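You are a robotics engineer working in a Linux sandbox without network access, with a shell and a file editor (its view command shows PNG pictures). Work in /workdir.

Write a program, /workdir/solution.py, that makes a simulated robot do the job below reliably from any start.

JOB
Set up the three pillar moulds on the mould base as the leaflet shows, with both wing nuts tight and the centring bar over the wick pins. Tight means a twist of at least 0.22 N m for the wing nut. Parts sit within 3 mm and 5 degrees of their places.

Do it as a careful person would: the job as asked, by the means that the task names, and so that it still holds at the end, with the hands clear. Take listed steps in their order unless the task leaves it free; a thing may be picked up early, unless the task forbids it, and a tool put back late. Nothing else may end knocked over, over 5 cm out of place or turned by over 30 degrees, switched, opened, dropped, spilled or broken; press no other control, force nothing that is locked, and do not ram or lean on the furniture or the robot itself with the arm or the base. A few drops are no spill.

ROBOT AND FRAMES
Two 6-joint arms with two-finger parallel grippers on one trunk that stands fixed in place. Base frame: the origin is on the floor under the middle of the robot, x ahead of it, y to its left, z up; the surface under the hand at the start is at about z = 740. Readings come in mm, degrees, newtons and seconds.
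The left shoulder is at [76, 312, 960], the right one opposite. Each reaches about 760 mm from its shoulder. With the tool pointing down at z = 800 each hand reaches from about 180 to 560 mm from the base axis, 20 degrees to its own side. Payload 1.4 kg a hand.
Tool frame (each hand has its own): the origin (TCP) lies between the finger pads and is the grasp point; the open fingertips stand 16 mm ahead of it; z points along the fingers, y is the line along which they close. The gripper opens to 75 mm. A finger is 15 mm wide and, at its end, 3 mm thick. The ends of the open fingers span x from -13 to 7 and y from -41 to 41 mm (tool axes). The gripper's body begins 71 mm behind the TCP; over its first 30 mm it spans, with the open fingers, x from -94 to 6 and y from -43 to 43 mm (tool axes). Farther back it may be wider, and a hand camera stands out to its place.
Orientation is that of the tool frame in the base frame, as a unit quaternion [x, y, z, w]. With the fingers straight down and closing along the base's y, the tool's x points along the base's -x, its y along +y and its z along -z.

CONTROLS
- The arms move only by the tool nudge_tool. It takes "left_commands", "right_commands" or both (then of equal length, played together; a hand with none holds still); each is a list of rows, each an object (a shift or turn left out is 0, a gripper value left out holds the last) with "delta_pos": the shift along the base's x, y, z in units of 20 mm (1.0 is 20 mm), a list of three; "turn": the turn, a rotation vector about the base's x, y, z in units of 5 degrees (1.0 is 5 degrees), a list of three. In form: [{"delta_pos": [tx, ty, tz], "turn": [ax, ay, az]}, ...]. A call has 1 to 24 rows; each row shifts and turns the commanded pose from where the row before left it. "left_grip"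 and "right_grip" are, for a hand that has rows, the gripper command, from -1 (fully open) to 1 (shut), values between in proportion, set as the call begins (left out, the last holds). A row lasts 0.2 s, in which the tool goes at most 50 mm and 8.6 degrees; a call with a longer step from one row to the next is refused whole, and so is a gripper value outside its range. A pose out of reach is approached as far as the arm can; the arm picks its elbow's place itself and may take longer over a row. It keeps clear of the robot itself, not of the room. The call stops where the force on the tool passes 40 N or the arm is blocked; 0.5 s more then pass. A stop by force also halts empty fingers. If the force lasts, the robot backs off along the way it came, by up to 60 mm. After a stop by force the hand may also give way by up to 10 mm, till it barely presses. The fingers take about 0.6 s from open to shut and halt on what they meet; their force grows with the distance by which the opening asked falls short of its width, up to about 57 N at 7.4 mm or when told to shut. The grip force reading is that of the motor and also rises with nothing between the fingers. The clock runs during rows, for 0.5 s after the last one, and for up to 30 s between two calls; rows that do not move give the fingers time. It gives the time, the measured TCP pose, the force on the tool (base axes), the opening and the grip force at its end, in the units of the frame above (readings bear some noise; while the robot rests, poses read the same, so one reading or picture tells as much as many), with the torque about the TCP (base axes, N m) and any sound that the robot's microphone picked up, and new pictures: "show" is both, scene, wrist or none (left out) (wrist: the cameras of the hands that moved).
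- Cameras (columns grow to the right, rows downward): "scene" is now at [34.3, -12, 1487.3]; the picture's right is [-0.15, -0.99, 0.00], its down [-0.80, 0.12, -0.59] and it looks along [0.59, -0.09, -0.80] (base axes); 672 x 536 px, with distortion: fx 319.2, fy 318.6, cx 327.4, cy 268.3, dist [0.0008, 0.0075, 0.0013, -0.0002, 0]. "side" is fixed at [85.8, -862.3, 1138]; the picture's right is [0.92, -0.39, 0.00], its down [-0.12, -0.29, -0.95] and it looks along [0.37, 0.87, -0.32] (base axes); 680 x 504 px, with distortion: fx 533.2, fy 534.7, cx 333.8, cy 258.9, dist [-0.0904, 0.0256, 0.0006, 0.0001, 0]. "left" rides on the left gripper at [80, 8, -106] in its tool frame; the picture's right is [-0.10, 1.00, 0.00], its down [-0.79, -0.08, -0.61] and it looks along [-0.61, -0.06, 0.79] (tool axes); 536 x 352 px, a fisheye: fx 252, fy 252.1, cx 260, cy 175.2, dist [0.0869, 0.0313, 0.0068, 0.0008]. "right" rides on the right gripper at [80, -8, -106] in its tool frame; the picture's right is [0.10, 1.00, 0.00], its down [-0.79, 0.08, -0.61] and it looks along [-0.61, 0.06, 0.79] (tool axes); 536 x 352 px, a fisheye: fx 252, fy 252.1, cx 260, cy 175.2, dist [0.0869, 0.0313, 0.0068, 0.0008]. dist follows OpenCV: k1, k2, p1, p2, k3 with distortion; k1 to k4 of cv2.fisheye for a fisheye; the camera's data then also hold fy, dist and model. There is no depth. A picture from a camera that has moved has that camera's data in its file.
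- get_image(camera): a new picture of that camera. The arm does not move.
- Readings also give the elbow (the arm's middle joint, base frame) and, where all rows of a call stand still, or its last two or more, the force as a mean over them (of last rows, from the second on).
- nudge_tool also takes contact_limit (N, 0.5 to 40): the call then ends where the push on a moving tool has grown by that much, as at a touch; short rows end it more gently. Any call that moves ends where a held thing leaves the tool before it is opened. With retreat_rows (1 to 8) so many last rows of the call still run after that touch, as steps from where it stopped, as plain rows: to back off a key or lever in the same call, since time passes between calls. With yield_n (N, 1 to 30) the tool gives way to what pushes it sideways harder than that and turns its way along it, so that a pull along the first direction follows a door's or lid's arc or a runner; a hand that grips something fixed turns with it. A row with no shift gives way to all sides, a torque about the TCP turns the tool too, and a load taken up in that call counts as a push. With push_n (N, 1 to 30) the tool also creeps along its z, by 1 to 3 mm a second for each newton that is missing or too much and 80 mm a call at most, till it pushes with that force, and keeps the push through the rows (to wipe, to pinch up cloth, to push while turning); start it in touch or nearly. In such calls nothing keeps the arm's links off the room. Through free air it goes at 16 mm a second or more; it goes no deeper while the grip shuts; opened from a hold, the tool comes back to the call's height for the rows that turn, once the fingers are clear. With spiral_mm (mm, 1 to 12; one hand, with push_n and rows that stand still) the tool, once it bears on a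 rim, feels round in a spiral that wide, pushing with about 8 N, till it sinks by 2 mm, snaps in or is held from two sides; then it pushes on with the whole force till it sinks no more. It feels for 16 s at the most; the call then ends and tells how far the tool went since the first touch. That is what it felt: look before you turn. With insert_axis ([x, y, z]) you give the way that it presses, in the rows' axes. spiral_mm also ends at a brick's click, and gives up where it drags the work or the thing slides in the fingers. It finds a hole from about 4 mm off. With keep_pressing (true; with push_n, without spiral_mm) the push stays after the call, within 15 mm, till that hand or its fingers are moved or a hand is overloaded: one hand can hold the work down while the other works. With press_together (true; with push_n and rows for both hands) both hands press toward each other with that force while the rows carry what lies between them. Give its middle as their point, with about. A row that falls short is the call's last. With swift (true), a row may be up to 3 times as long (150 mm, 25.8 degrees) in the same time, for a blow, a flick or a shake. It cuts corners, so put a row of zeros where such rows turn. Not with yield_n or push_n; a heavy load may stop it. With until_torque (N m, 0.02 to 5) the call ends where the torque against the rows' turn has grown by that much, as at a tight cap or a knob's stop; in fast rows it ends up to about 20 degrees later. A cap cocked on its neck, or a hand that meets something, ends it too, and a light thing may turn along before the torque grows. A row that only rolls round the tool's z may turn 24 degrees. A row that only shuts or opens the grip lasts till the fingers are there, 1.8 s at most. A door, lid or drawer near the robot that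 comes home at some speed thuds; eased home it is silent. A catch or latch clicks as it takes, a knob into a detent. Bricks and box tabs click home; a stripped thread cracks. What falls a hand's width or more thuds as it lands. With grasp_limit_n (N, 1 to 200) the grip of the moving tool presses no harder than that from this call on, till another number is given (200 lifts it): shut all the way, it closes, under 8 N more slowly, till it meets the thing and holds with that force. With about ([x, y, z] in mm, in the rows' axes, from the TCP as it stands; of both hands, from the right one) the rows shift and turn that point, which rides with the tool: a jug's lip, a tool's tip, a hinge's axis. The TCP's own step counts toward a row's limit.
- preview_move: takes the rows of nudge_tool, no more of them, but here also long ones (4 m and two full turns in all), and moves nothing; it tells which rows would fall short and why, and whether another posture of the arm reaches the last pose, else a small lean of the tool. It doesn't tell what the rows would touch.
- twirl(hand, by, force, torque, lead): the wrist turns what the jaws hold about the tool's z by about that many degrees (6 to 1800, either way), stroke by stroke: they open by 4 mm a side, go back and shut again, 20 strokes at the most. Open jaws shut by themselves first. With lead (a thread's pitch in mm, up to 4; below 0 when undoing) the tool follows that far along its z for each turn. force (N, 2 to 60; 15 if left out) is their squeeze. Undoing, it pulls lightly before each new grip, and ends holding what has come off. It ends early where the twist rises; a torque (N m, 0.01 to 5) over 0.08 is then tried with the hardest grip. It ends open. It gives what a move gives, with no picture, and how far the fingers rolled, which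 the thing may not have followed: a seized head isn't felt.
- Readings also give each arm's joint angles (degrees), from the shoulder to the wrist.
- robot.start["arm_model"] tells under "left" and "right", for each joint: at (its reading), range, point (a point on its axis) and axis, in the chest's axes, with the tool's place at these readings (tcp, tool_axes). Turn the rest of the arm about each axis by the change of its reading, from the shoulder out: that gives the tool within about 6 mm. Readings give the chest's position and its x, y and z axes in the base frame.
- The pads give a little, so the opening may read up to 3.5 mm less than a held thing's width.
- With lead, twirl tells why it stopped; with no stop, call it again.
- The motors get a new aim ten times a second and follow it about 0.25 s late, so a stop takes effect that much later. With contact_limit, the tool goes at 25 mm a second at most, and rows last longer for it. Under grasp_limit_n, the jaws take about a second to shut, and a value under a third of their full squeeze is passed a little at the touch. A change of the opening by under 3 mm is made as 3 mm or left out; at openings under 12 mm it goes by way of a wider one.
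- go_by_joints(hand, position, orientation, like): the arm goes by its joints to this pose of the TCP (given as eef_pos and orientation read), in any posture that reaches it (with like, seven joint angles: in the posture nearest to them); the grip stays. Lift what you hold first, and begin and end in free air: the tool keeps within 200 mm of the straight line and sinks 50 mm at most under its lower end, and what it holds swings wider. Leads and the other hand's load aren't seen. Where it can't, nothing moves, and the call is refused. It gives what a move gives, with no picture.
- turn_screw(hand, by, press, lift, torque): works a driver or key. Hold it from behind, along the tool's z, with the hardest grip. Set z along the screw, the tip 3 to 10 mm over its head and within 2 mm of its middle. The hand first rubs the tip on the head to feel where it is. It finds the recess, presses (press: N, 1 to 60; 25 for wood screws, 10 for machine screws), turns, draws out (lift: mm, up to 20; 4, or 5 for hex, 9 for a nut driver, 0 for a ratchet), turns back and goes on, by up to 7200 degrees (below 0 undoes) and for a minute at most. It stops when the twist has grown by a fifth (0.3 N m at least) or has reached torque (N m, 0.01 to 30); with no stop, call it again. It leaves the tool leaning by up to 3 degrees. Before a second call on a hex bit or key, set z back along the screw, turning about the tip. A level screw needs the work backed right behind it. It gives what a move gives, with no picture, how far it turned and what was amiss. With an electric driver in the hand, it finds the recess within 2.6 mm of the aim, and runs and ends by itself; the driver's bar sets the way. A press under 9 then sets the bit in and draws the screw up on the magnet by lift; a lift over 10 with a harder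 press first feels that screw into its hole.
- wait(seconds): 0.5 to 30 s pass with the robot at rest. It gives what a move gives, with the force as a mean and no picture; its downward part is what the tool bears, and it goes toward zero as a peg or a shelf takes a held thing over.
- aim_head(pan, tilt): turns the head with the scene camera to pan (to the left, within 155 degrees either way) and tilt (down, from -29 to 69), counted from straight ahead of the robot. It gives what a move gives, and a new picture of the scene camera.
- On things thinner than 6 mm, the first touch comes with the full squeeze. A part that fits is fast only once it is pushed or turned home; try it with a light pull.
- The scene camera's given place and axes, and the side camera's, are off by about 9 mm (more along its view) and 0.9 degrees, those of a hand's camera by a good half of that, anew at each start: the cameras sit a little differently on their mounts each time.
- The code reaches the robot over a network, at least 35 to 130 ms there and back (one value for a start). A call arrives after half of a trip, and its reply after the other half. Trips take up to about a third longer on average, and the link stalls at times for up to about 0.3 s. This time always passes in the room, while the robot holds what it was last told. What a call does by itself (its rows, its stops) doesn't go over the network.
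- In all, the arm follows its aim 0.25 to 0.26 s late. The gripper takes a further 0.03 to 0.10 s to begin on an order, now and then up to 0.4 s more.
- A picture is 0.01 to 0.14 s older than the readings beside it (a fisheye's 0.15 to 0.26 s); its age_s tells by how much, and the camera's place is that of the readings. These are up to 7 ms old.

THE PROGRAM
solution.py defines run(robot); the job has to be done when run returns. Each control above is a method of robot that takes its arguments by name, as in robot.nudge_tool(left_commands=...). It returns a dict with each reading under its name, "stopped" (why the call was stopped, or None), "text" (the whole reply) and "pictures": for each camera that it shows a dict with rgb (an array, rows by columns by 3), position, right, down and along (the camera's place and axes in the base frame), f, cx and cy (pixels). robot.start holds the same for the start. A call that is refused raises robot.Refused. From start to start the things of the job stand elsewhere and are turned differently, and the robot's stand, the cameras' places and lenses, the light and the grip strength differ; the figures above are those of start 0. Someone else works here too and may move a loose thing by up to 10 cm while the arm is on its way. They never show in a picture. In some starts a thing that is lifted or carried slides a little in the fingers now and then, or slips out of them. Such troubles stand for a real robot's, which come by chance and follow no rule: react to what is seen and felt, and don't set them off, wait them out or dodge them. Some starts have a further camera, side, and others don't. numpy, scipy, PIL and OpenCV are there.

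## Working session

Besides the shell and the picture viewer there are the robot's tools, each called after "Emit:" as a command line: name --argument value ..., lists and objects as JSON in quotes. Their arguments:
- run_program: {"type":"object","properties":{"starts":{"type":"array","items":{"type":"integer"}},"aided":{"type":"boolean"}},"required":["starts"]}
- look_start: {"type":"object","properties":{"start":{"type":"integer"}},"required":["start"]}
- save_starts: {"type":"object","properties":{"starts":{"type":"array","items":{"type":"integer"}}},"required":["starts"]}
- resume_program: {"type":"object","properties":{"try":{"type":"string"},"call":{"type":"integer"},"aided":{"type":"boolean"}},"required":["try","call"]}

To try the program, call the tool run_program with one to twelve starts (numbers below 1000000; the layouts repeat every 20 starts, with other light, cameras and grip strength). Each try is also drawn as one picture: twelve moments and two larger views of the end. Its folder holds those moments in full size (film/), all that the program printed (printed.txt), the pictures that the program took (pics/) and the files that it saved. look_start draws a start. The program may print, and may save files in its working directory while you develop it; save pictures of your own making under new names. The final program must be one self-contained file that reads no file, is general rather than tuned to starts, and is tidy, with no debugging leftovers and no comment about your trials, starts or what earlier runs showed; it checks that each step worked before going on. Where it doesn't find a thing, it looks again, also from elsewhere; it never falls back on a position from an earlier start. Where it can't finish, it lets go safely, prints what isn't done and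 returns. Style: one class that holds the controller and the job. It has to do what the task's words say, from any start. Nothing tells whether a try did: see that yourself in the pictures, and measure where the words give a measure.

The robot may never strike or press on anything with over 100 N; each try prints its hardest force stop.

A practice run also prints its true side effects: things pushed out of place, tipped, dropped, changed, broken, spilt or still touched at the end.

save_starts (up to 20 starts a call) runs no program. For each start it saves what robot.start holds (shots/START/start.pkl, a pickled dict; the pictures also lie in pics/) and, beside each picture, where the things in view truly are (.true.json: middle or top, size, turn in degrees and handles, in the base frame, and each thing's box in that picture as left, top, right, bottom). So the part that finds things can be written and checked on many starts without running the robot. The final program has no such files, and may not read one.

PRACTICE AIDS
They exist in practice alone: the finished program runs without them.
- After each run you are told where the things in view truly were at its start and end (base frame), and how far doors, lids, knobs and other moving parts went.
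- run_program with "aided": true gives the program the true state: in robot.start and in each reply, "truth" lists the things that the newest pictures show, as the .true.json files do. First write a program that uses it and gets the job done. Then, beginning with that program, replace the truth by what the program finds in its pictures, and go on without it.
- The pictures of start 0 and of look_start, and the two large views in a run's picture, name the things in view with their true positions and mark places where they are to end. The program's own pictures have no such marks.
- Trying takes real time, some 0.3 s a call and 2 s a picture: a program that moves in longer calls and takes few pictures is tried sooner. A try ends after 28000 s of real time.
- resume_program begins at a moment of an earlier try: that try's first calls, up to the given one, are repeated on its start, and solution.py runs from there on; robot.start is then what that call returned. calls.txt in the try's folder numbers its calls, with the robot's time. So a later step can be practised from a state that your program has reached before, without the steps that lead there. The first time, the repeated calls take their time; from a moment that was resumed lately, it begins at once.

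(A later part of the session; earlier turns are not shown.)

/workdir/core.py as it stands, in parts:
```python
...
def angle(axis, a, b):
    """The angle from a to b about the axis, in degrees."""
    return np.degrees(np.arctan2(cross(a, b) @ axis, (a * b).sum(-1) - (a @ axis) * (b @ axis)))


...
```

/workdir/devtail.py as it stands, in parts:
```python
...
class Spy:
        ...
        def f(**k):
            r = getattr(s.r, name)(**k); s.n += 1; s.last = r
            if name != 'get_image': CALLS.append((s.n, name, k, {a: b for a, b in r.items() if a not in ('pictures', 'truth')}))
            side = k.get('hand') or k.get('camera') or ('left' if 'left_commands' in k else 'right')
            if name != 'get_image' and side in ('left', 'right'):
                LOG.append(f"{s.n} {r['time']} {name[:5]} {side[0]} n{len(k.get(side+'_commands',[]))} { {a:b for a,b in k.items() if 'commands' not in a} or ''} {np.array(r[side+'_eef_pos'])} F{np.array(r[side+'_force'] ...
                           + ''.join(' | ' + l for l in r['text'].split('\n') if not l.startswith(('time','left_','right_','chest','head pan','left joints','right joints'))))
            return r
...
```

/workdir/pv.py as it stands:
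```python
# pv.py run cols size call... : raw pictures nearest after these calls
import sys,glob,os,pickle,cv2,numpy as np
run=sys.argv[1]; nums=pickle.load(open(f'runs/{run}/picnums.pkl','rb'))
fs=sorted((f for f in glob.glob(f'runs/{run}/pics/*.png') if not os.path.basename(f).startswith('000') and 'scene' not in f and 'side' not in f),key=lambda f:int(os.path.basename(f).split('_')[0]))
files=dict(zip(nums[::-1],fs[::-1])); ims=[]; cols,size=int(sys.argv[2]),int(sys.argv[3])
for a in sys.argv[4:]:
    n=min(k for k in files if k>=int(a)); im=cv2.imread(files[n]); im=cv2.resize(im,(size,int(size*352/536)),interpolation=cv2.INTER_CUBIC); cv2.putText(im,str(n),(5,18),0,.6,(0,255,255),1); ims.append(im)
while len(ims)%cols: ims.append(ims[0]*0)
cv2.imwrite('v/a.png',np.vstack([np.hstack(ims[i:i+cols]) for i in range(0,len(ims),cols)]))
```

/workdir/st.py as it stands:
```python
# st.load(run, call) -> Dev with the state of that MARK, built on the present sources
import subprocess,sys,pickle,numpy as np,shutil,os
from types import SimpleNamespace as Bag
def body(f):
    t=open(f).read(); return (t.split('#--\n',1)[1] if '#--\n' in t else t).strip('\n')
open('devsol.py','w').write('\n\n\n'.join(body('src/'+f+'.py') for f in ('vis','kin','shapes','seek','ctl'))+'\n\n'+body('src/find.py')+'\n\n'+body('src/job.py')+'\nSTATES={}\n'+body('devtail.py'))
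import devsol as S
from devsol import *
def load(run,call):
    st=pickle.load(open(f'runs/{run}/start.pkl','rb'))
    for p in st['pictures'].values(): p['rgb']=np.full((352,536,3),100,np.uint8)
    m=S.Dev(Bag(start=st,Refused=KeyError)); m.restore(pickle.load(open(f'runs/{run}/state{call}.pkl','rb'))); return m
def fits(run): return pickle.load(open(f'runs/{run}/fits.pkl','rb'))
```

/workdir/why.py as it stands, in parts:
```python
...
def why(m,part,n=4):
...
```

```bash
cd /workdir; python pv.py 044_start2 3 536 231 235 242 257 267 270; grep -h 'INSPECT small seal\|PLAN small seal\|SETBACK' runs/044_start{11,15,19,0}/log.txt | cut -c1-200; cat layouts.txt | head -60
```

```text
>> INSPECT small seal ([603.0, 146.0, 751.0], 1, 17) ([605.0, 146.0, 752.0], 25.0, 15)
>> SETBACK small seal no grasp is in reach call 231
>> INSPECT small seal ([604.0, 146.0, 751.0], 4, 17) ([605.0, 146.0, 752.0], 25.0, 15)
>> SETBACK small seal no grasp is in reach call 240
>> INSPECT small seal ([603.0, 146.0, 751.0], 6, 16) ([605.0, 146.0, 752.0], 25.0, 15)
>> SETBACK small seal no grasp is in reach call 249
>> INSPECT small seal ([603.0, 146.0, 751.0], 5, 17) ([605.0, 146.0, 752.0], 25.0, 15)
>> SETBACK small seal no grasp is in reach call 258
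>> INSPECT small seal ([603.0, 146.0, 751.0], 4, 17) ([605.0, 146.0, 752.0], 25.0, 15)
>> SETBACK small seal no grasp is in reach call 267
>> INSPECT small seal ([603.0, 146.0, 751.0], 7, 17) ([605.0, 146.0, 752.0], 25.0, 15)
>> SETBACK small seal no grasp is in reach call 277
>> INSPECT small seal ([603.0, 147.0, 751.0], 7, 17) ([605.0, 146.0, 752.0], 25.0, 15)
>> SETBACK small seal no grasp is in reach call 285
>> INSPECT small seal ([604.0, 146.0, 751.0], 8, 18) ([605.0, 146.0, 752.0], 25.0, 15)
>> SETBACK small seal no grasp is in reach call 294
>> INSPECT small seal ([603.0, 147.0, 751.0], 8, 17) ([605.0, 146.0, 752.0], 25.0, 15)
>> SETBACK small seal no grasp is in reach call 303
>> INSPECT small seal ([604.0, 147.0, 752.0], 8, 18) ([605.0, 146.0, 752.0], 25.0, 15)
>> SETBACK small seal no grasp is in reach call 311
>> INSPECT small seal ([604.0, 147.0, 752.0], 11, 18) ([605.0, 146.0, 752.0], 25.0, 15)
>> SETBACK small seal no grasp is in reach call 320
>> INSPECT small seal ([604.0, 146.0, 752.0], 14, 19) ([605.0, 146.0, 752.0], 25.0, 15)
>> PLAN small seal left cost 31.9 final False grasp 12 [601.6 146.4 745.7] [380.7   5.9 740. ] tilts 17 36 0
>> INSPECT small seal ([384.0, 5.0, 746.0], -74, 0) ([386.0, 4.0, 746.0], -51.0, 0)
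>> PLAN small seal left cost 6.0 final True grasp 5 [384.    5.  739.9] [ 481.1 -132.1  759.2] tilts 36 36 0
>> INSPECT small seal ([587.0, 94.0, 751.0], 0, 21) ([596.0, 97.0, 754.0], 21.0, 23)
>> SETBACK small seal no grasp is in reach call 229
>> INSPECT small seal ([587.0, 95.0, 752.0], 0, 25) ([596.0, 97.0, 754.0], 21.0, 23)
>> SETBACK small seal no grasp is in reach call 236
>> INSPECT small seal ([587.0, 95.0, 753.0], 1, 26) ([596.0, 97.0, 754.0], 21.0, 23)
>> SETBACK small seal no grasp is in reach call 242
>> INSPECT small seal ([587.0, 96.0, 753.0], 2, 27) ([596.0, 97.0, 754.0], 21.0, 23)
>> SETBACK small seal no grasp is in reach call 248
>> INSPECT small seal ([587.0, 96.0, 753.0], 6, 23) ([596.0, 97.0, 754.0], 21.0, 23)
>> PLAN small seal left cost 24.3 final True grasp 13 [584.5  95.9 746.8] [393.6 -90.  759.5] tilts 29 46 0
>> SETBACK large tube things are not where they were call 485
>> SETBACK small tube it slipped out of the fingers call 628
>> INSPECT small seal ([435.0, 326.0, 755.0], 0, 0) ([434.0, 323.0, 755.0], 178.0, 0)
>> SETBACK small seal things are not where they were call 222
>> INSPECT small seal ([435.0, 324.0, 755.0], 0, 0) ([434.0, 323.0, 755.0], 178.0, 0)
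>> PLAN small seal left cost 2.9 final True grasp 10 [435.  324.  748.9] [381.6  69.6 759.3] tilts 12 12 0
>> SETBACK wing nut it slipped out of the fingers call 1093
>> SETBACK wing nut it has turned in the fingers call 1431
>> INSPECT small seal ([547.0, 207.0, 753.0], 2, 21) ([549.0, 208.0, 753.0], -70.0, 19)
>> PLAN small seal left cost 6.9 final True grasp 12 [545.1 206.8 747.4] [ 455.9 -118.9  759.2] tilts 24 36 0
>> SETBACK clamp plate things are not where they were call 602
== start 0 ['left', 'right', 'scene', 'side']
  black bag          [140.0, 815.0, 949.0] None yaw None tilt None None
  centring bar       [410.0, -443.0, 764.0] [152.0, 16.0, 12.0] yaw -1.0 tilt 0 [758.0, 770.0]
  clamp board        [410.0, -345.0, 749.0] [220.0, 260.0, 18.0] yaw -90.0 tilt 0 [740.0, 758.0]
  clamp plate        [410.0, -371.0, 761.0] [236.0, 56.0, 6.0] yaw 0.0 tilt 0 [758.0, 764.0]
  large mould tube   [408.0, 257.0, 789.0] [49.0, 49.0, 80.0] yaw -85.0 tilt 0 [749.0, 829.0]
  large seal         [328.0, 187.0, 755.0] [57.0, 57.0, 13.0] yaw 122.0 tilt 0 [749.0, 762.0]
  medium mould tube  [470.0, 360.0, 761.0] [41.0, 41.0, 80.0] yaw -179.0 tilt 90 [740.0, 781.0]
  medium seal        [301.0, 93.0, 755.0] [49.0, 49.0, 13.0] yaw -111.0 tilt 22 [737.0, 773.0]
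  mould base         [400.0, -120.0, 798.0] [240.0, 84.0, 116.0] yaw -178.0 tilt 0 [740.0, 856.0]
  small mould tube   [396.0, 46.0, 757.0] [33.0, 33.0, 80.0] yaw -2.0 tilt 90 [733.0, 780.0]
  small seal         [549.0, 208.0, 753.0] [41.0, 41.0, 13.0] yaw -70.0 tilt 19 [738.0, 768.0]
  wick pin           [501.0, 135.0, 814.0] [4.0, 4.0, 126.0] yaw -90.0 tilt 1 [751.0, 877.0]
  wick pin           [501.0, 274.0, 814.0] [4.0, 4.0, 126.0] yaw -90.0 tilt 1 [751.0, 877.0]
  wick pin           [502.0, 204.0, 814.0] [4.0, 4.0, 126.0] yaw -90.0 tilt 1 [751.0, 877.0]
  wing nut           [423.0, -222.0, 748.0] [39.0, 15.0, 20.0] yaw 66.0 tilt 92 [735.0, 761.0]
  wing nut           [521.0, -255.0, 755.0] [39.0, 15.0, 20.0] yaw 103.0 tilt 116 [744.0, 766.0]
== start 1 ['left', 'right', 'scene', 'side']
  black bag          [140.0, 766.0, 949.0] None yaw None tilt None None
  centring bar       [390.0, -549.0, 746.0] [152.0, 16.0, 12.0] yaw -169.0 tilt 0 [740.0, 752.0]
  clamp board        [410.0, -395.0, 749.0] [220.0, 260.0, 18.0] yaw -90.0 tilt 0 [740.0, 758.0]
  clamp plate        [410.0, -421.0, 761.0] [236.0, 56.0, 6.0] yaw 0.0 tilt 0 [758.0, 764.0]
  large mould tube   [474.0, 181.0, 789.0] [49.0, 49.0, 80.0] yaw 33.0 tilt 0 [749.0, 829.0]
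  large seal         [311.0, 246.0, 755.0] [57.0, 57.0, 13.0] yaw 29.0 tilt 0 [749.0, 762.0]
  medium mould tube  [381.0, 174.0, 789.0] [41.0, 41.0, 80.0] yaw 97.0 tilt 0 [749.0, 829.0]
  medium seal        [338.0, 63.0, 755.0] [49.0, 49.0, 13.0] yaw 87.0 tilt 0 [749.0, 762.0]
  mould base         [382.0, -100.0, 798.0] [240.0, 84.0, 116.0] yaw 148.0 tilt 0 [740.0, 856.0]
  small mould tube   [485.0, 94.0, 789.0] [33.0, 33.0, 80.0] yaw -42.0 tilt 0 [749.0, 829.0]
  small seal         [303.0, 169.0, 753.0] [41.0, 41.0, 13.0] yaw 103.0 tilt 19 [739.0, 766.0]
  wick pin           [530.0, 248.0, 814.0] [4.0, 4.0, 126.0] yaw -87.0 tilt 1 [751.0, 877.0]
  wick pin           [534.0, 178.0, 814.0] [4.0, 4.0, 126.0] yaw -87.0 tilt 1 [751.0, 877.0]
  wick pin           [537.0, 109.0, 814.0] [4.0, 4.0, 126.0] yaw -87.0 tilt 1 [751.0, 877.0]
  wing nut           [311.0, -320.0, 755.0] [39.0, 15.0, 20.0] yaw 90.0 tilt 116 [744.0, 766.0]
  wing nut           [401.0, -361.0, 755.0] [39.0, 15.0, 20.0] yaw -157.0 tilt 116 [744.0, 766.0]
== start 2 ['left', 'right', 'scene', 'side']
  black bag          [190.0, 766.0, 949.0] None yaw None tilt None None
  candle pack        [-90.0, 660.0, 989.0] [80.0, 75.0, 17.0] yaw 1.0 tilt 0 [981.0, 998.0]
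  centring bar       [463.0, -561.0, 751.0] [152.0, 16.0, 12.0] yaw 87.0 tilt 4 [740.0, 762.0]
  clamp plate        [463.0, -415.0, 761.0] [236.0, 56.0, 6.0] yaw 1.0 tilt 0 [758.0, 764.0]
  large mould tube   [528.0, 168.0, 789.0] [49.0, 49.0, 80.0] yaw -113.0 tilt 0 [749.0, 829.0]
  large seal         [417.0, 268.0, 755.0] [57.0, 57.0, 13.0] yaw 134.0 tilt 0 [749.0, 762.0]
  medium mould tube  [526.0, 252.0, 789.0] [41.0, 41.0, 80.0] yaw -80.0 tilt 0 [749.0, 829.0]
  medium seal        [486.0, 59.0, 755.0] [49.0, 49.0, 13.0] yaw 59.0 tilt 0 [749.0, 762.0]
  mould base         [405.0, -63.0, 798.0] [240.0, 84.0, 116.0] yaw 175.0 tilt 0 [740.0, 856.0]
  small mould tube   [410.0, 168.0, 789.0] [33.0, 33.0, 80.0] yaw 95.0 tilt 0 [749.0, 829.0]
  small seal         [604.0, 41.0, 753.0] [41.0, 41.0, 13.0] yaw 16.0 tilt 20 [738.0, 768.0]
  wick pin           [562.0, 82.0, 814.0] [4.0, 4.0, 126.0] yaw -97.0 tilt 1 [751.0, 877.0]
  wick pin           [571.0, 151.0, 814.0] [4.0, 4.0, 126.0] yaw -97.0 tilt 1 [751.0, 877.0]
  wick pin           [579.0, 220.0, 814.0] [4.0, 4.0, 126.0] yaw -97.0 tilt 1 [751.0, 877.0]
  wing nut           [405.0, -272.0, 749.0] [39.0, 15.0, 20.0] yaw 4.0 tilt 80 [740.0, 758.0]
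  wing nut           [538.0, -348.0, 755.0] [39.0, 15.0, 20.0] yaw -99.0 tilt 116 [744.0, 766.0]
== start 3 ['left', 'right', 'scene', 'side']
  black bag          [240.0, 716.0, 949.0] None yaw None tilt None None
  candle pack        [-40.0, 610.0, 989.0] [80.0, 75.0, 17.0] yaw 1.0 tilt 0 [981.0, 998.0]
  centring bar       [516.0, -635.0, 746.0] [152.0, 16.0, 12.0] yaw 30.0 tilt 0 [740.0, 752.0]
  clamp plate        [510.0, -471.0, 761.0] [236.0, 56.0, 6.0] yaw 0.0 tilt 0 [758.0, 764.0]
  large mould tube   [571.0, 123.0, 789.0] [49.0, 49.0, 80.0] yaw 7.0 tilt 0 [749.0, 829.0]
  large seal         [387.0, 195.0, 755.0] [57.0, 57.0, 13.0] yaw -50.0 tilt 0 [749.0, 762.0]
  medium mould tube  [553.0, 270.0, 761.0] [41.0, 41.0, 80.0] yaw -3.0 tilt 90 [731.0, 790.0]
  medium seal        [478.0, 5.0, 755.0] [49.0, 49.0, 13.0] yaw -159.0 tilt 0 [749.0, 762.0]
```

View /workdir/v/a.png

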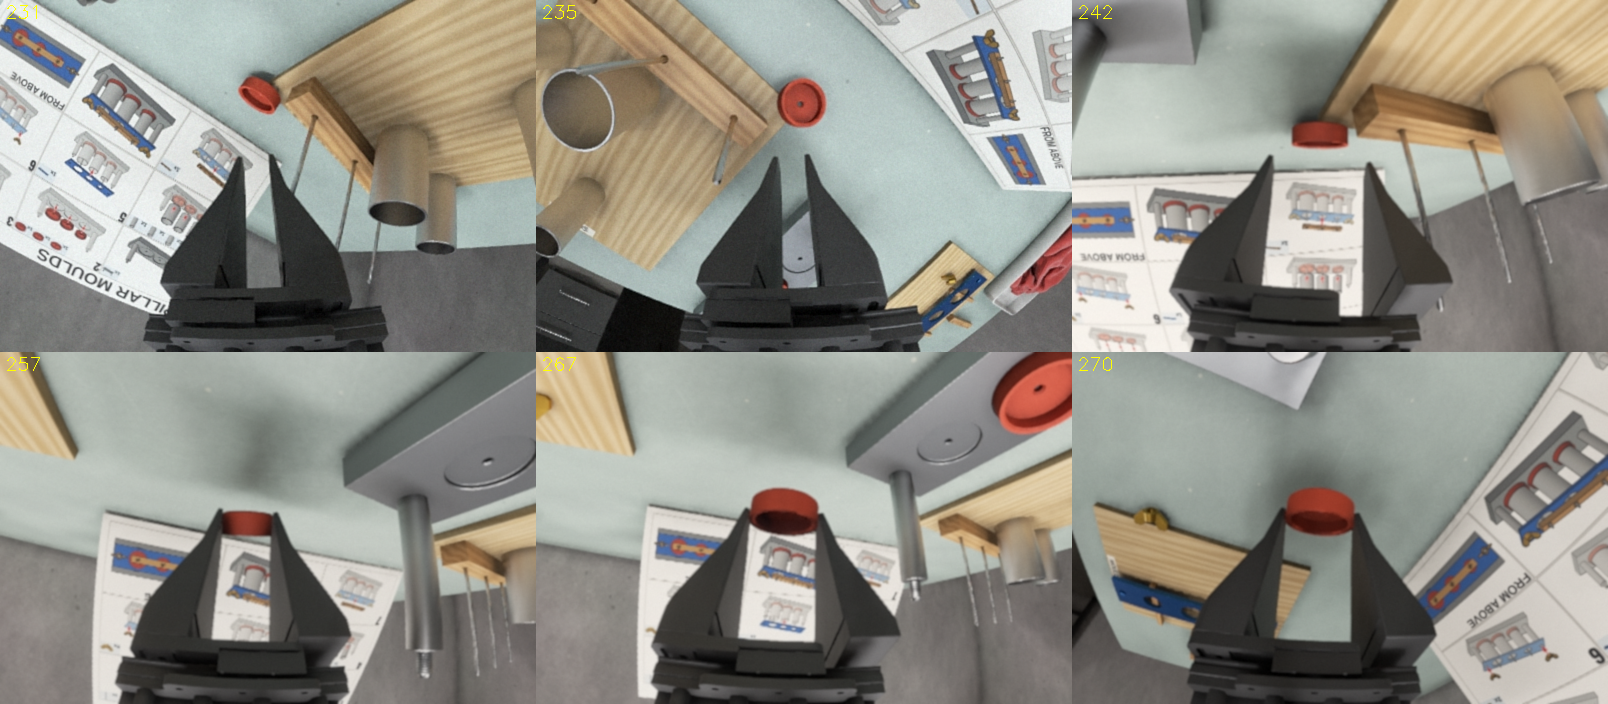

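```bash
cd /workdir; for s in 2 15 11; do echo == $s; grep -h 'INSPECT' runs/044_start$s/log.txt | awk '!s[$3$4]++' | cut -c1-200; done; cat src/kin.py
```

```text
== 2
>> INSPECT large seal ([413.0, 271.0, 756.0], 0, 0) ([417.0, 268.0, 755.0], 134.0, 0)
>> INSPECT medium seal ([481.0, 60.0, 755.0], 3, 0) ([486.0, 59.0, 755.0], 59.0, 0)
>> INSPECT small seal ([598.0, 41.0, 752.0], 0, 22) ([604.0, 41.0, 753.0], 16.0, 20)
== 15
>> INSPECT large seal ([377.0, 257.0, 756.0], 3, 0) ([386.0, 257.0, 755.0], 93.0, 0)
>> INSPECT medium seal ([310.0, 36.0, 752.0], -2, 15) ([319.0, 37.0, 752.0], -122.0, 15)
>> INSPECT small seal ([587.0, 94.0, 751.0], 0, 21) ([596.0, 97.0, 754.0], 21.0, 23)
>> INSPECT large wick pin ([543.0, 84.0, 814.0], -7, 1) ([550.0, 85.0, 814.0], -90.0, 1)
>> INSPECT medium wick pin ([542.0, 154.0, 814.0], 0, 3) ([549.0, 155.0, 814.0], -90.0, 3)
>> INSPECT small wick pin ([544.0, 224.0, 814.0], -2, 1) ([550.0, 225.0, 814.0], -90.0, 2)
>> INSPECT large tube None ([471.0, 82.0, 789.0], -95.0, 0)
>> INSPECT medium tube ([450.0, 258.0, 789.0], 0, 0) ([457.0, 258.0, 789.0], 30.0, 0)
>> INSPECT small tube ([583.0, 331.0, 757.0], 166, 90) ([591.0, 332.0, 757.0], 166.0, 90)
>> INSPECT clamp plate ([453.0, -421.0, 761.0], 0, 0) ([460.0, -421.0, 761.0], 0.0, 0)
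>> INSPECT wing nut ([375.0, -349.0, 755.0], -129, 116) ([383.0, -347.0, 755.0], -130.0, 116)
>> INSPECT centring bar ([488.0, -549.0, 752.0], 114, 5) ([496.0, -546.0, 752.0], 115.0, 5)
== 11
>> INSPECT large seal ([367.0, 276.0, 756.0], 0, 1) ([370.0, 275.0, 755.0], -114.0, 0)
>> INSPECT medium seal ([339.0, 81.0, 752.0], 1, 15) ([342.0, 80.0, 752.0], -52.0, 14)
>> INSPECT small seal ([603.0, 146.0, 751.0], 1, 17) ([605.0, 146.0, 752.0], 25.0, 15)
>> INSPECT large wick pin ([549.0, 275.0, 814.0], 0, 1) ([551.0, 274.0, 814.0], -90.0, 1)
>> INSPECT medium wick pin ([548.0, 207.0, 814.0], 0, 1) ([551.0, 206.0, 814.0], -90.0, 1)
>> INSPECT small wick pin ([549.0, 137.0, 814.0], 7, 1) ([550.0, 136.0, 814.0], -90.0, 1)
>> INSPECT large tube ([476.0, 163.0, 789.0], 3, 0) ([477.0, 162.0, 789.0], 95.0, 0)
>> INSPECT medium tube ([445.0, 46.0, 761.0], 2, 90) ([447.0, 45.0, 761.0], -177.0, 90)
>> INSPECT small tube ([643.0, 219.0, 756.0], 91, 90) ([647.0, 216.0, 757.0], -88.0, 90)
>> INSPECT clamp plate ([457.0, -372.0, 761.0], 0, 0) ([460.0, -371.0, 761.0], 0.0, 0)
>> INSPECT wing nut ([553.0, -283.0, 755.0], -160, 116) ([555.0, -282.0, 755.0], -161.0, 116)
>> INSPECT centring bar ([363.0, -448.0, 760.0], 1, 8) ([366.0, -447.0, 760.0], -178.0, 8)
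from vis import *
#--
JOINTS = [0, 1, 3, 4, 5, 6]
STIFFNESS = np.radians([80, 80, 80, 10, 10, 10]) * 1000
SAG = np.array([0, .03, .03, .3, .75, .5])
FOLDED = [-28, 123, 82, 90]


def reading(reply, side):
    return frame(reply[side + '_eef_pos'], Rotation.from_quat(reply[side + '_orientation']).as_matrix())


def make_arm(start, side):
    model = start['arm_model'][side]
    chest = frame(start['chest position'], np.array(start['chest axes']).T)
    arm = Bag(side=side, at=np.array(model['at'])[JOINTS], limits=np.array(model['range'])[JOINTS],
              points=put(chest, model['point'])[JOINTS], axes=unit(model['axis'])[JOINTS] @ chest[:3, :3].T,
              home=chest @ frame(model['tcp'], Rotation.from_matrix(np.array(model['tool_axes']).T).as_matrix()))
    arm.wrist = arm.points[5] + arm.axes[5] * ((arm.points[4] - arm.points[5]) @ arm.axes[5])
    arm.parked = np.array([0 if side == 'left' else -60, *FOLDED, 0.])
    return arm


def links(arm, q):
    """How far each of the six links has moved from its place in the arm's model; q may be an array of postures."""
    q = np.asarray(q, float)
    out = np.zeros((6,) + q.shape[:-1] + (4, 4))
    out[..., 3, 3] = 1
    for i, (point, axis) in enumerate(zip(arm.points, arm.axes)):
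        R = spin(axis, q[..., i] - arm.at[i])
        out[i, ..., :3, :3], out[i, ..., :3, 3] = R, point - R @ point
        if i:
            out[i] = out[i - 1] @ out[i]
    return out


def forward(arm, q):
    return links(arm, q)[5] @ arm.home


def inverse(arm, T):
    """The elbow-up joint angles for one or many tool poses; the elbow is straight where the arm is too short."""
    up, pitch, _, _, swing, roll = arm.axes
    foot, shoulder, elbow, forearm = arm.points[:4]

    def apply(R, v):
        return (R @ v[..., None])[..., 0]
    G = T @ inv(arm.home)
    wrist = G[..., :3, :3] @ arm.wrist + G[..., :3, 3] - foot
    outward = np.cross(up, pitch) * np.sign(np.cross(up, pitch) @ (arm.wrist - foot))
    q1 = angle(up, outward, wrist)
    R = spin(up, -q1) @ G[..., :3, :3]
    lean = angle(pitch, roll, R @ roll)
    R = spin(pitch, -lean) @ R
    q5 = angle(swing, roll, R @ roll)
    q6 = angle(roll, swing, spin(swing, -q5) @ R @ swing)
    span = apply(spin(up, -q1), wrist) + foot - spin(pitch, lean) @ (arm.wrist - forearm) - shoulder
    upper, lower = elbow - shoulder, forearm - elbow
    a, b = np.linalg.norm(upper), np.linalg.norm(lower)
    cos = ((span * span).sum(-1) - a * a - b * b) / (2 * a * b)
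    bend = angle(pitch, upper, lower)
    q3 = np.sign(bend) * np.degrees(np.arccos(np.clip(cos, -1, 1))) - bend
    q2 = angle(pitch, upper + spin(pitch, q3) @ lower, span)
    middle = arm.limits.mean(1)
    return middle + wrap(arm.at + np.stack([q1, q2, q3, lean - q2 - q3, q5, q6], -1) - middle)


def gravity(arm, q):
    """The torque (N m) of the arm's own weight at each joint."""
    L = links(arm, q)
    p = arm.points
    masses = [(1, .6, (p[1] + p[2]) / 2), (1, .7, p[2]), (2, .5, (p[2] + p[3]) / 2), (2, .4, p[3]), (3, .4, p[4]),
              (4, .4, p[5]), (5, .7, put(arm.home, [-35, 0, -85]))]
    torque = np.zeros(np.shape(q))
    for i in range(1, 6):
        lever = sum(kg * (L[k] @ [*at, 1] - L[i] @ [*p[i], 1]) for k, kg, at in masses if k >= i)[..., :3]
        torque[..., i] = (cross(lever, -.0098 * Z) * (L[i][..., :3, :3] @ arm.axes[i])).sum(-1)
    return torque


def strain(arm, q, point, force):
    """How far the joints' aims must lie beyond the joints for the arm to push on a point with a force."""
    L = links(arm, q)
    levers = point - np.einsum('nij,nj->ni', L[:, :3], np.c_[arm.points, np.ones(6)])
    return (np.cross(levers, force) * np.einsum('nij,nj->ni', L[:, :3, :3], arm.axes)).sum(1) / STIFFNESS


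def set_errors(arm, errors):
    """Take on the errors of the camera's mount, the joints' zeros, their sag and the arm's foot."""
    mount, arm.offset, sag, foot = errors
    arm.mount = arm.given @ frame(mount[:3], turn(mount[3:]))
    arm.sag = SAG + sag
    arm.foot = arm.stand = frame(arm.points[0] + foot[:3], turn(foot[3:] - .9 * Y)) @ frame(-arm.points[0])


def carried(arm, q, play=0):
    """Where the tool truly is at these joint readings."""
    return arm.foot @ forward(arm, q + play + arm.offset + arm.sag * gravity(arm, q))


def joints(arm, T):
    """The joint readings at which the tool truly is at these poses."""
    q = inverse(arm, inv(arm.foot) @ T)
    return q - arm.offset - arm.sag * gravity(arm, q)


def between(A, B, step=30., degrees=6.):
    """Poses on the straight way from A to B, without A."""
    d = gap(B, A)
    n = int(max(np.linalg.norm(d[:3]) / step, np.linalg.norm(d[3:]) / degrees)) + 1
    return np.array([moved(A, d * (i + 1) / n) for i in range(n)])


def pointing(azimuth, tilt=0., roll=0.):
    """Tool axes that point down, leaning toward the azimuth by tilt and rolled about the tool's own z."""
    return spin(Z, azimuth) @ spin(Y, 180 - np.asarray(tilt, float)) @ spin(Z, roll)


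def room(arm, q):
    """How many degrees the postures keep from the joints' limits, from a stretched elbow and from the other arm."""
    limits = arm.limits + [[0, 0], [0, 0], [26, -18], [0, 0], [15, -15], [0, 0]]
    apart = np.linalg.norm(forward(arm, q)[..., None, :2, 3] - arm.neighbour, axis=-1)
    return np.concatenate([q - limits[:, 0], limits[:, 1] - q, (apart - 200) / 4], -1).min(-1)


@lru_cache
def hand_balls(opening):
    """Balls (x, y, z, radius) in the tool frame that fill the hand, the more amply the farther from its tips."""
    balls = []
    for z in (14.5, 11, 7, 2, -4, -11, -19, -28, -38, -48):
        r = np.interp(z, [-48, -36, -11, 16], [12.5, 9, 3.8, 1.4])
        back = np.interp(z, [-45, -38, -24, 0, 16], [-97, -70, -42, -21, -7.6])
        for x in np.linspace(back + r, 6.5 - r, int((6.5 - back) / max(1.8 * r, 4)) + 1):
            balls += [(x, side * (opening / 2 + r), z, r) for side in (-1, 1)]
    balls += [(x, y, -60, 15) for x in (-82, -58, -33, -8) for y in (-32, -11, 11, 32)]
    balls += [(x, y, -84, 15) for x in (-82, -45, -8) for y in (-30, 0, 30)]
    balls += [(-44, 0, z, 32) for z in (-110, -140, -170)] + [(85, 0, -117, 26), (50, 0, -120, 14), (15, 0, -120, 16)]
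    balls = np.array(balls, float)
    balls[:, 3] += .03 * (14.5 - balls[:, 2])
    return balls


def distance(thing, P):
    """Signed distance of points from a thing's blocks (middle, half sizes, whether round about z)."""
    Q = (P - thing.T[:3, 3]) @ (thing.T[:3, :3] @ thing.slope)
    least = np.full(Q.shape[:-1], 1e3)
    for block in thing.blocks:
        d = abs(Q - block[:3])
        if block[6]:
            d[..., 0], d[..., 1] = np.hypot(d[..., 0], d[..., 1]), -1e3
        d -= block[3:6]
        least = np.minimum(least, np.linalg.norm(np.maximum(d, 0), axis=-1) + np.minimum(d.max(-1), 0))
    return least
```

```bash
cd /workdir; cat dry.py w2.py why.py ed.py fake.py | head -150
```

```text
from data import *
import solution as S, time
from solution import *
class Fake:
    class Refused(Exception): pass
    def __init__(s,D):
        s.start=D['start']; s.now=dict(s.start); s.a={h:make_arm(s.start,h) for h in('left','right')}; s.a['left'].neighbour=np.array([[76,-312],[140,-440]]); s.a['right'].neighbour=np.array([[76,312],[220,300]]); s.T={h:reading(s.start,h) for h in s.a}; s.n=0; s.width=0; s.limit=0
    def nudge_tool(s,**k):
        s.now=dict(s.now,stopped=None,text='',time=s.now['time']+.5); s.n+=1
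        for h in s.a:
            rows=k.get(h+'_commands',[]); assert len(rows)<=24; s.now['time']+=.2*len(rows)
            for r in rows:
                d=np.r_[np.array(r.get('delta_pos',[0,0,0]))*20,np.array(r.get('turn',[0,0,0]))*5]
                assert np.linalg.norm(d[:3])<50 and np.linalg.norm(d[3:])<8.6,d
                s.T[h]=moved(s.T[h],d); q=inverse(s.a[h],s.T[h]); s.limit,s.where=min((s.limit,getattr(s,"where",())),(room(s.a[h],q),(s.n,h,q.round().tolist())))
                s.now[h+'_joint angles']=list(np.insert(q,2,0))
            s.now[h+'_eef_pos']=s.T[h][:3,3]; s.now[h+'_orientation']=Rotation.from_matrix(s.T[h][:3,:3]).as_quat(); s.now[h+'_ft_torque']=[0,0,1]
            if h+'_grip' in k:
                assert -1<=k[h+'_grip']<=1
                o=(1-k[h+'_grip'])*37.5; s.now[h+'_opening']=o if o>0 else s.width
        if 'until_torque' in k: s.now['stopped']='torque'
        return s.now
    def wait(s,**k): return s.now
    def get_image(s,camera): return dict(s.now,pictures=s.start['pictures'],truth=[])
S._fit=lambda views,shape,T,*a,**k:Bag(T=k.get('prior',T),score=.9,seen=999); S.slide=lambda v,s,T,*a,**k:T
def nut_pose(p,t):
    T=frame(R=turn(Z*t['yaw'])@turn(X*t['tilt'])); return frame(t['centre']-middle_of(p,T))@T
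class Dry(Dev):
    def get_ready(m):
        D=m.D; g=lambda n:[t for t in D['truth'] if t['name']==n]
        for t,s in zip(m.landmarks,D['state']['things']): t.T=s[0]
        off=np.r_[m.base.T[:2,3]-g('mould base')[0]['centre'][:2],0]
        m.slots.sort(reverse=bool(m.base.T[1,0]>0)); m.rack_pins(); m.shelf.T=m.boards[0].T; L=g('mould leaflet')[0]
        m.furniture[0].T=frame([*L['centre'][:2],740]+off,turn(Z*wrap(L['yaw'],90)))@frame(-96.5*X); m.furniture[1].T=frame(m.boards[1].T[:3,3]+[230,-215,0])
        for p in m.seals+m.tubes+[m.plate,m.bar]:
            t=[t for t in D['truth'] if t['name'].replace('mould ','')==p.name][0]; p.T=frame(off)@truth_pose(t,np.ptp(corners(p)[:,2]))
        for p,t in zip(m.nuts,g('wing nut')): p.T=frame(off)@nut_pose(p,t)
        m.changed=False
        for a in m.arms: m.park(a)
    def take(m,arm,part,g,f): m.robot.r.width=g.width; super().take(arm,part,g,f)
    def tumble(m,part,*a): return Bag(T=part.T,score=.9)
    def laid(m,p,T): return (super().laid(p,T)[0] if p.kind=='nut' and 10<tilt_of(T)<45 else T),True
    def press(m,arm,T,*a): m.hover(arm,T,0)
    def thread(m,arm,T): super().thread(arm,T); return True
    def slip_on(m,arm,T): super().slip_on(arm,T); m.hover(arm,T,0); return True
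    def mark(m,l): pass
    def set_down(m,arm,T): p=arm.held.part; super().set_down(arm,T); p.T=T
os.makedirs('tmp/fake',exist_ok=True); os.chdir('tmp/fake')
for i in map(int,sys.argv[1:]):
    LOG.clear(); D=load(i); f=Fake(D); m=Dry(f); m.D=D; t=time.time(); m.run()
    print(i,round(time.time()-t),f.n,round(f.now['time']),round(f.limit),f.where if f.limit<-4 else "",' '.join((lambda w:w[-1][:2]+w[0][0]+':'+l.split('cost ')[0].split()[-1][0]+l.split('cost ')[1].split()[0]+('' if 'True' in l else 'R' if 'rough' in l else '*'))(l[8:].split(' left')[0].split(' right')[0].split()) for l in LOG if l.startswith('>> PLAN')),flush=True)
    open(f'log{i}.txt','w').write('\n'.join(LOG))
from why import *
for a in args:
    i,k=map(int,a.split(':')); m=setup(i); p=m.parts[k]; advance(m,p); print(i,p.T[:3,3],'home',(m.base.T@p.home)[:3,3])
    s=m.choices(p,[p.T],30)[0][:,0]; g=m.goals(p)[0].min(1); print(s[:,:25]);print(g[:,:25])
    for arm in m.arms:
        P=np.concatenate([p.T@p.same@x.T for x in p.grasps]); q=joints(arm,P); print(arm.side,room(arm,q).max(),q[room(arm,q).argmax()])
import sys; args=sys.argv[1:]; sys.argv=sys.argv[:1]
exec(open('dry.py').read().split("os.makedirs")[0])
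def setup(i):
    D=load(i); m=Dry(Fake(D)); m.D=D; m.get_ready(); return m
args=args
def advance(m,part):
    for p in m.parts:
        if p is part: break
        p.T=m.base.T@p.home; p.seated=True
def why(m,part,n=4):
    rows=[]
    for arm in m.arms:
        for k,g in enumerate(part.grasps):
            P=part.T@part.same@g.T; P=P[(P[:,2,2]<-.05)&(abs(P[:,2,1])<.6)]
            for T in P:
                ways=np.array([T,T@frame(-BACK*Z),frame(30*Z)@T]); spare=room(arm,joints(arm,ways)).min()
                if spare>1:
                    o=min(75,g.width+16); free=m.clearance(arm,ways[:2],o,part,g.touch).min(); all_=m.things; who=[]
                    if free>-8:
                        m.things=[]; f0=m.clearance(arm,ways[:2],o,part,g.touch).min(); who=['table %.1f'%f0]*int(f0<1)
                        for t in all_:
                            m.things=[t]; f=m.clearance(arm,ways[:2],o,part,g.touch).min()
                            if f<min(1,f0): who.append('%s %.1f'%(t.name,f))
                        m.things=all_
                    rows.append((free,arm.side,k,180-tilt_of(T),int(np.degrees(np.arcsin(T[2,1]))),int(spare),who))
    print(part.name,middle_of(part,part.T),tilt_of(part.T),len(rows))
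    for r in sorted(rows,key=lambda r:-r[0])[:n]: print('   free %.1f %s g%d tilt %d side %d room %d'%r[:6],r[6])
if __name__=='__main__':
  for a in args:
    i,k=map(int,a.split(':')); m=setup(i); p=m.parts[k]; advance(m,p); print(i,end=' '); why(m,p)
def edit(f,*pairs):
    s=open(f).read()
    for a,b in pairs:
        assert s.count(a)==1,(s.count(a),a)
        s=s.replace(a,b,1)
    open(f,'w').write(s)
def cut(f,a,b,new):
    s=open(f).read(); i=s.index(a); j=len(s) if b is None else s.index(b,i); open(f,'w').write(s[:i]+new+s[j:])
# kinematic stand-in to catch plain bugs offline
import pickle,json,sys,numpy as np,importlib,time,os,base64
import solution as S
class Fake:
    class Refused(Exception): pass
    def __init__(s,i):
        s.start=pickle.load(open(f'/workdir/shots/{i}/start.pkl','rb')); s.now=dict(s.start)
        t=json.load(open(f'/workdir/shots/{i}/pics/000_scene.true.json')); s.now['truth']=s.start['truth']=t if isinstance(t,list) else t['things']
        s.a={h:S.make_arm(s.start,h) for h in('left','right')}; s.T={h:S.reading(s.start,h) for h in s.a}; s.n=0
    def nudge_tool(s,**k):
        s.now=dict(s.now); s.n+=1
        for h in s.a:
            rows=k.get(h+'_commands',[]); assert len(rows)<=24
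            for r in rows:
                d=np.r_[np.array(r.get('delta_pos',[0,0,0]))*20,np.array(r.get('turn',[0,0,0]))*5]
                assert np.linalg.norm(d[:3])<50 and np.linalg.norm(d[3:])<8.6,d
                s.T[h]=S.moved(s.T[h],d); q=S.inverse(s.a[h],s.T[h])
                if S.room(s.a[h],q)<-8: print('limit',q.round())
                s.now[h+'_joint angles']=list(np.insert(q,2,0))
            s.now[h+'_eef_pos']=s.T[h][:3,3]; s.now[h+'_orientation']=S.Rotation.from_matrix(s.T[h][:3,:3]).as_quat()
            if h+'_grip' in k:
                assert -1<=k[h+'_grip']<=1
                o=(1-k[h+'_grip'])*37.5; s.now[h+'_opening']=o if o>0 else getattr(getattr(S.Dev.me,'last_move',None),'grasp',S.Bag(width=0)).width
        return s.now
    def aim_head(s,**k): return s.now
    def wait(s,**k): return s.now
    def twirl(s,**k): return s.now
    def get_image(s,camera): return s.now
if __name__=='__main__':
    real=S._fit
    def f(views,shape,T,*a,**k):
        r=real(views,shape,T,*a,**k); r.T=k.get('prior',T); r.score=.9; r.seen=999; return r
    S._fit=f; os.makedirs('tmp/fake',exist_ok=True); os.chdir('tmp/fake')
    t=time.time(); f=Fake(int(sys.argv[1])); S.run(f)
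```

```bash
cd /workdir; grep 'MARK medium seal' runs/044_start{2,11,15}/log.txt; cat > w3.py <<'E'
import sys; args=sys.argv[1:]
from st import *
src=open('why.py').read(); exec(src[src.index('def why('):src.index("if __name__")])
for a in args:
    run,call,k=a.split(':'); m=load(run,int(call)); p=m.parts[int(k)]
    F=[f for f in fits(run) if f['name']==p.name and f['views'] and f['views'][0][0]>int(call)]
    F=[f for f in F if f['views'][0][0]==F[0]['views'][0][0]]; p.T=max(F,key=lambda f:f['score'])['T']
    why(m,p,8); print('leaflet',m.furniture[0].T[:3,3],angle(Z,X,m.furniture[0].T[:3,0]))
E
python w3.py 044_start2:228:2 044_start11:$(grep 'MARK medium seal' runs/044_start11/log.txt | awk '{print $6}'):2 044_start15:$(grep 'MARK medium seal' runs/044_start15/log.txt | awk '{print $6}'):2; grep -A22 '== start \(11\|15\|2\) ' layouts.txt | grep leaflet; python pv.py 044_start11 2 700 226 230
```

```text
runs/044_start2/log.txt:== MARK medium seal call 228 t 385.1
runs/044_start11/log.txt:== MARK medium seal call 221 t 365.1
runs/044_start15/log.txt:== MARK medium seal call 221 t 384.0
small seal [598.5  41.4 752.1] 22 0
leaflet [693.5 -71.4 740.7] 0.7430533267574311
small seal [603.4 146.4 751. ] 17 17
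   free -1.6 left g12 tilt 20 side -3 room 8 ['medium wick pin -0.0', 'large tube -1.6']
   free -3.1 left g12 tilt 19 side 1 room 9 ['large tube -3.1']
   free -6.1 left g5 tilt 25 side -10 room 3 ['medium wick pin -6.1', 'small wick pin -4.8']
   free -6.8 left g13 tilt 35 side -10 room 21 ['large wick pin -2.2', 'medium wick pin -6.8']
   free -8.5 left g5 tilt 22 side -7 room 10 []
   free -9.9 left g6 tilt 39 side -13 room 21 []
   free -10.0 left g5 tilt 20 side -3 room 7 []
   free -11.9 left g13 tilt 33 side 9 room 16 []
leaflet [ 639.8 -118.4  740.5] 1.7272297008325082
small seal [586.9  94.4 751.3] 21 10
   free -3.3 left g13 tilt 32 side -12 room 6 ['medium wick pin -3.3', 'small wick pin -3.2']
   free -5.7 left g13 tilt 25 side -3 room 26 ['large wick pin -5.7', 'medium wick pin -3.9']
   free -7.8 left g6 tilt 37 side -16 room 6 ['large wick pin 0.0', 'medium wick pin -4.5', 'small wick pin -7.8']
   free -10.4 left g13 tilt 27 side 7 room 10 []
   free -10.5 left g13 tilt 25 side 2 room 23 []
   free -14.6 left g6 tilt 25 side 2 room 11 []
   free -15.1 left g6 tilt 28 side -8 room 26 []
   free -15.6 left g6 tilt 32 side -12 room 22 []
leaflet [694.1 -16.1 740.4] -4.0476783363927495
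```

View /workdir/v/a.png

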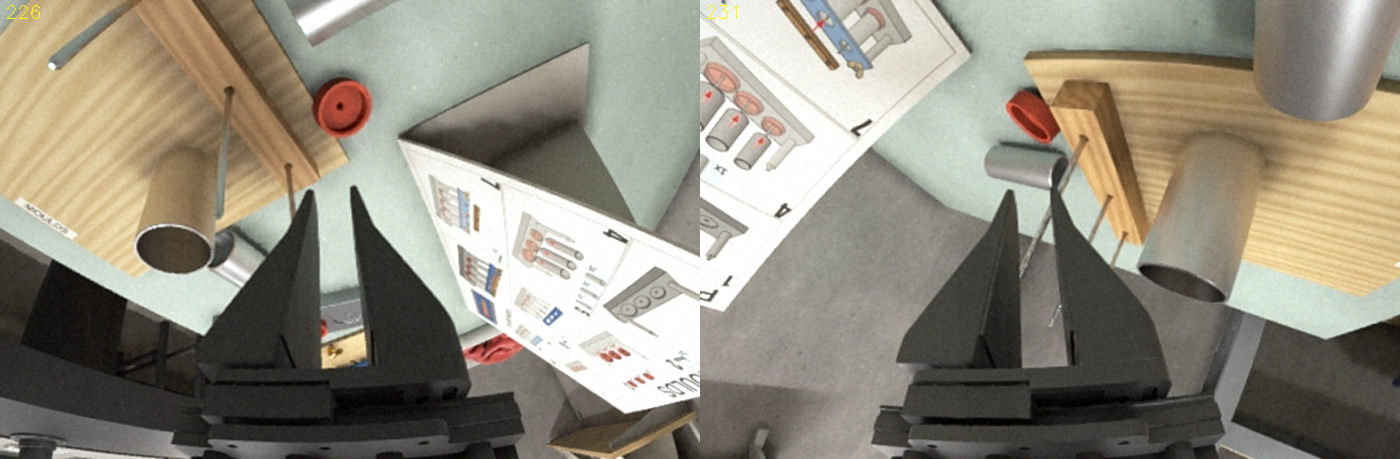

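```bash
cd /workdir; grep -h 'SEAT .* wick pin' runs/0{36,40,44}_*/log.txt | awk -F'[][]' '{split($4,a,","); print a[3]}' | sort | uniq -c; grep -B12 -A3 'SEAT medium wick pin' runs/044_start19/log.txt | cut -c1-200; grep 'wick pin' runs/044_start19/printed.txt | tail -5;  grep -n -B22 -A3 'SETBACK wing nut' runs/044_start19/log.txt | cut -c1-230
```

```text
      1 
     44  808.0
      1  809.0
      1  810.0
420 725.3 wait r n0 {'seconds': 0.5} [ 117.3 -399.   990.5] F[0.3 0.3 0.2] o74.9 
   fit#775 base pic[421] score 0.71 seen 2611 d [0.6 1.  1.1 0.1 0.1 0.2]
   fit#776 base pic[421] score 0.71 seen 2611 d [0.6 1.  1.1 0.1 0.1 0.2]
>> PUSH True [ 0.6 -1.9 -0.4 -0.1 -0.  -0.2] [0.0, 0.2, 0.4]
>>   is ([442.0, 75.0, 810.0], 149.0, 2)
422 726.8 nudge l n1 {'left_grip': 0.6266666666666667, 'grasp_limit_n': 200} [440.1  77.  820.4] F[ 0.2 -1.   0.3] o13.7 
423 728.9 nudge l n7  [438.4  81.1 863.6] F[ 0.   0.5 -1.6] o13.7 
424 730.0 wait r n0 {'seconds': 0.5} [ 117.3 -399.   990.5] F[0.  0.  0.8] o74.9 
   fit#777 base pic[425] score 0.70 seen 2189 d [0.5 0.6 0.9 0.  0.  0. ]
   fit#778 base pic[425] score 0.70 seen 2189 d [0.5 0.6 0.9 0.  0.  0. ]
   fit#779 medium wick pin pic[425] score 0.69 seen 223 d [ 0.  -0.6 -0.2  0.9  0.5  0.2]
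   fit#780 medium wick pin pic[425] score 0.68 seen 223 d [-0.  -0.6 -0.2  0.8  0.5  0.2]
>> SEAT medium wick pin True ([441.0, 78.0, 809.0], -66, 0) ([442.0, 75.0, 810.0], 149.0, 2)
426 731.5 wait r n0 {'seconds': 0.5} [ 117.3 -399.   990.5] F[-0.6 -0.7  0. ] o74.9 
== MARK medium wick pin call 426 t 731.5
427 735.3 nudge l n15  [465.  243.1 885.8] F[-0.5 -0.4  0.1] o13.7 
2002-1076 1833.1 nudge l n1 {'left_grip': -0.30666666666666664, 'grasp_limit_n': 200} [331.5  61.  873. ] F[-1.5  0.7 -0.2] o48.6 
2003-1077 1834.7 nudge l n5  [326.2  60.2 897.4] F[-0.5  0.4  0.2] o48.6 
2004->> STROKE False ([336.0, 63.0, 860.0], 101, 0) ([336.0, 62.0, 860.0], -76.0, 0)
2005-1078 1840.5 nudge l n24  [330.7  67.6 899.7] F[-4.1  2.3 -1. ] o48.6 
2006-1079 1842.2 nudge l n5  [339.6  60.9 901.2] F[-1.2  0.9 -0.9] o48.6 
2007-1080 1843.3 wait r n0 {'seconds': 0.5} [ 115.8 -396.3  989.3] F[ 0.4  0.6 -1. ] o49.0 
2008-   fit#1245 base pic[1081] score 0.74 seen 1047 d [-0.9 -1.3  0.  -0.7 -0.1  0.2]
2009-   fit#1246 base pic[1081] score 0.74 seen 1050 d [-0.9 -1.3  0.  -0.7 -0.1  0.2]
2010-   fit#1247 wing nut pic[1081] score 0.33 seen 155 d [-1.6 -0.6 -0.  -0.   0.  -0. ]
2011-   fit#1248 wing nut pic[1081] score 0.56 seen 154 d [ 0.7  0.5 -0.  -0.  -0.   8.5]
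2012-1082 1845.2 nudge l n5  [340.2  64.5 895.8] F[ 1.  -0.9  0.1] o48.6 
2013-1083 1846.7 nudge l n4  [338.   62.8 881.9] F[-1.6  1.7  1.2] o48.6 
2014-1084 1848.2 nudge l n4  [334.7  61.3 874. ] F[0.7 0.2 0.4] o48.6 
2015-1085 1849.7 nudge l n1 {'left_grip': 1.0, 'grasp_limit_n': 200} [334.7  60.9 873.8] F[1.1 0.8 1. ] o37.6 
2016-1086 1850.7 nudge l n24 {'until_torque': 0.25} [336.   61.2 874.2] F[ 4.2 -1.6  2.3] o37.6 stopped in row 2 (left hand): the torque grew by the amount asked; the commanded pose is now the measured one | stopped in row 2 (left
2017-1087 1851.9 wait r n0 {'seconds': 0.5} [ 115.7 -396.3  989.3] F[-0.4  0.1  0.3] o49.0 
2018-1088 1853.3 nudge l n4  [335.1  60.7 873.8] F[-1.9  1.4  0.4] o37.6 
2019-1089 1854.8 nudge l n4  [335.7  61.  873.9] F[-0.3 -0.7  1. ] o37.6 
2020-1090 1856.2 nudge l n4  [336.4  60.8 873.9] F[-1.1  0.  -0.3] o37.6 
2021-1091 1857.6 nudge l n4  [336.6  60.5 873.8] F[-0.6  0.9  0.4] o37.2 
2022-1092 1859.1 nudge l n4  [353.4  59.8 873.5] F[ 5.4 -0.6  0.5] o2.7 stopped in row 4 (left hand): the held thing left the tool; the commanded pose is now the measured one | stopped in row 4 (left hand): the held thing left the
2023-1093 1860.3 wait r n0 {'seconds': 0.5} [ 115.7 -396.3  989.3] F[ 0.1 -0.1 -0.3] o49.0 
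2024:>> SETBACK wing nut it slipped out of the fingers call 1093
2025-1094 1862.6 nudge l n12  [318.6  67.3 952.8] F[ 0.2 -0.5  1.6] o0.0 stopped in row 8 (left hand): the held thing left the tool; the commanded pose is now the measured one | stopped in row 8 (left hand): the held thing left th
2026-1095 1863.7 wait r n0 {'seconds': 0.5} [ 115.7 -396.4  989.3] F[ 0.7  1.3 -0.1] o49.0 
2027-1096 1864.9 wait r n0 {'seconds': 0.5} [ 115.7 -396.4  989.3] F[ 0.4  0.  -0.5] o49.0 
--
2450-1414 2430.3 nudge l n24 {'until_torque': 0.25} [543.7  96.  874. ] F[-1.4 -0.1  0.5] o37.6 
2451-1415 2431.1 nudge l n1 {'until_torque': 0.25} [543.7  95.9 874. ] F[-1.7 -0.7 -0.1] o37.6 
2452-1416 2432.2 nudge l n1 {'left_grip': -0.30666666666666664, 'grasp_limit_n': 200} [543.5  96.  874. ] F[-0.9  0.   0.1] o48.6 
2453-1417 2433.8 nudge l n5  [540.2 107.2 893.4] F[-0.6  0.9 -0.4] o48.6 
2454->> STROKE False ([546.0, 93.0, 860.0], -176, 0) ([544.0, 92.0, 859.0], 82.0, 0)
2455-1418 2435.9 nudge l n7  [536.4 109.5 906.9] F[2.5 0.2 0.5] o48.6 
2456-1419 2439.4 nudge l n14  [519.4  92.4 888.4] F[ 0.5 -0.3  0.4] o48.6 
2457-1420 2440.5 wait r n0 {'seconds': 0.5} [ 115.7 -396.4  989.3] F[-0.1  0.3 -0.1] o49.0 
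2458-   fit#1355 base pic[1421] score 0.79 seen 870 d [-1.9  2.2 -0.2  0.4  0.1 -1.1]
2459-   fit#1356 base pic[1421] score 0.79 seen 870 d [-1.9  2.2 -0.2  0.4  0.1 -1.1]
2460-   fit#1357 wing nut pic[1421] score 0.67 seen 120 d [-1.8  0.6 -0.3 -0.  -0.  -1.1]
2461-   fit#1358 wing nut pic[1421] score 0.67 seen 120 d [-1.8  0.6 -0.3 -0.  -0.  -1.2]
2462-1422 2442.1 nudge l n3  [521.8  90.2 888.6] F[-1.3  0.9 -0.2] o48.6 
2463-1423 2443.5 nudge l n4  [531.1  89.2 876.8] F[-1.4  1.5  0.2] o48.6 
2464-1424 2444.9 nudge l n4  [537.7  91.  871.4] F[-1.9  0.7  0.5] o48.6 
2465-1425 2446.2 nudge l n3  [536.4  90.5 868.6] F[-4.5  2.9 -0.3] o48.6 
2466-1426 2447.4 nudge l n3  [536.6  92.5 870.2] F[-2.   0.5  0. ] o48.6 
2467-1427 2448.6 nudge l n1 {'left_grip': 1.0, 'grasp_limit_n': 200} [536.8  91.6 870.3] F[ 0.8  0.7 -0.7] o12.5 
2468-1428 2451.0 nudge l n24 {'until_torque': 0.25} [533.   95.  877.2] F[-0.2  1.  -2.3] o2.7 stopped in row 5 (left hand): the torque grew by the amount asked; the commanded pose is now the measured one | stopped in row 5 (left 
2469-1429 2452.2 wait r n0 {'seconds': 0.5} [ 115.7 -396.4  989.3] F[-0.2 -0.4 -0.9] o49.0 
2470-1430 2453.0 nudge l n1 {'left_grip': 0.6266666666666667, 'grasp_limit_n': 200} [532.3  94.6 877.2] F[-1.3  1.  -0.4] o13.7 
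2471-1431 2454.6 nudge l n5  [519.1  99.  895.1] F[ 1.4 -1.2 -0.6] o13.7 
2472:>> SETBACK wing nut it has turned in the fingers call 1431
2473-1432 2456.9 nudge l n8  [512.5 122.2 936.4] F[-2.5  0.1 -0.4] o13.7 
2474-1433 2458.1 wait r n0 {'seconds': 0.5} [ 115.7 -396.4  989.3] F[ 0.  -0.2  0. ] o49.0 
2475-   fit#1359 base pic[1434] score 0.73 seen 1586 d [-2.6  1.7 -0.1  0.4 -0.1 -0.8]
```

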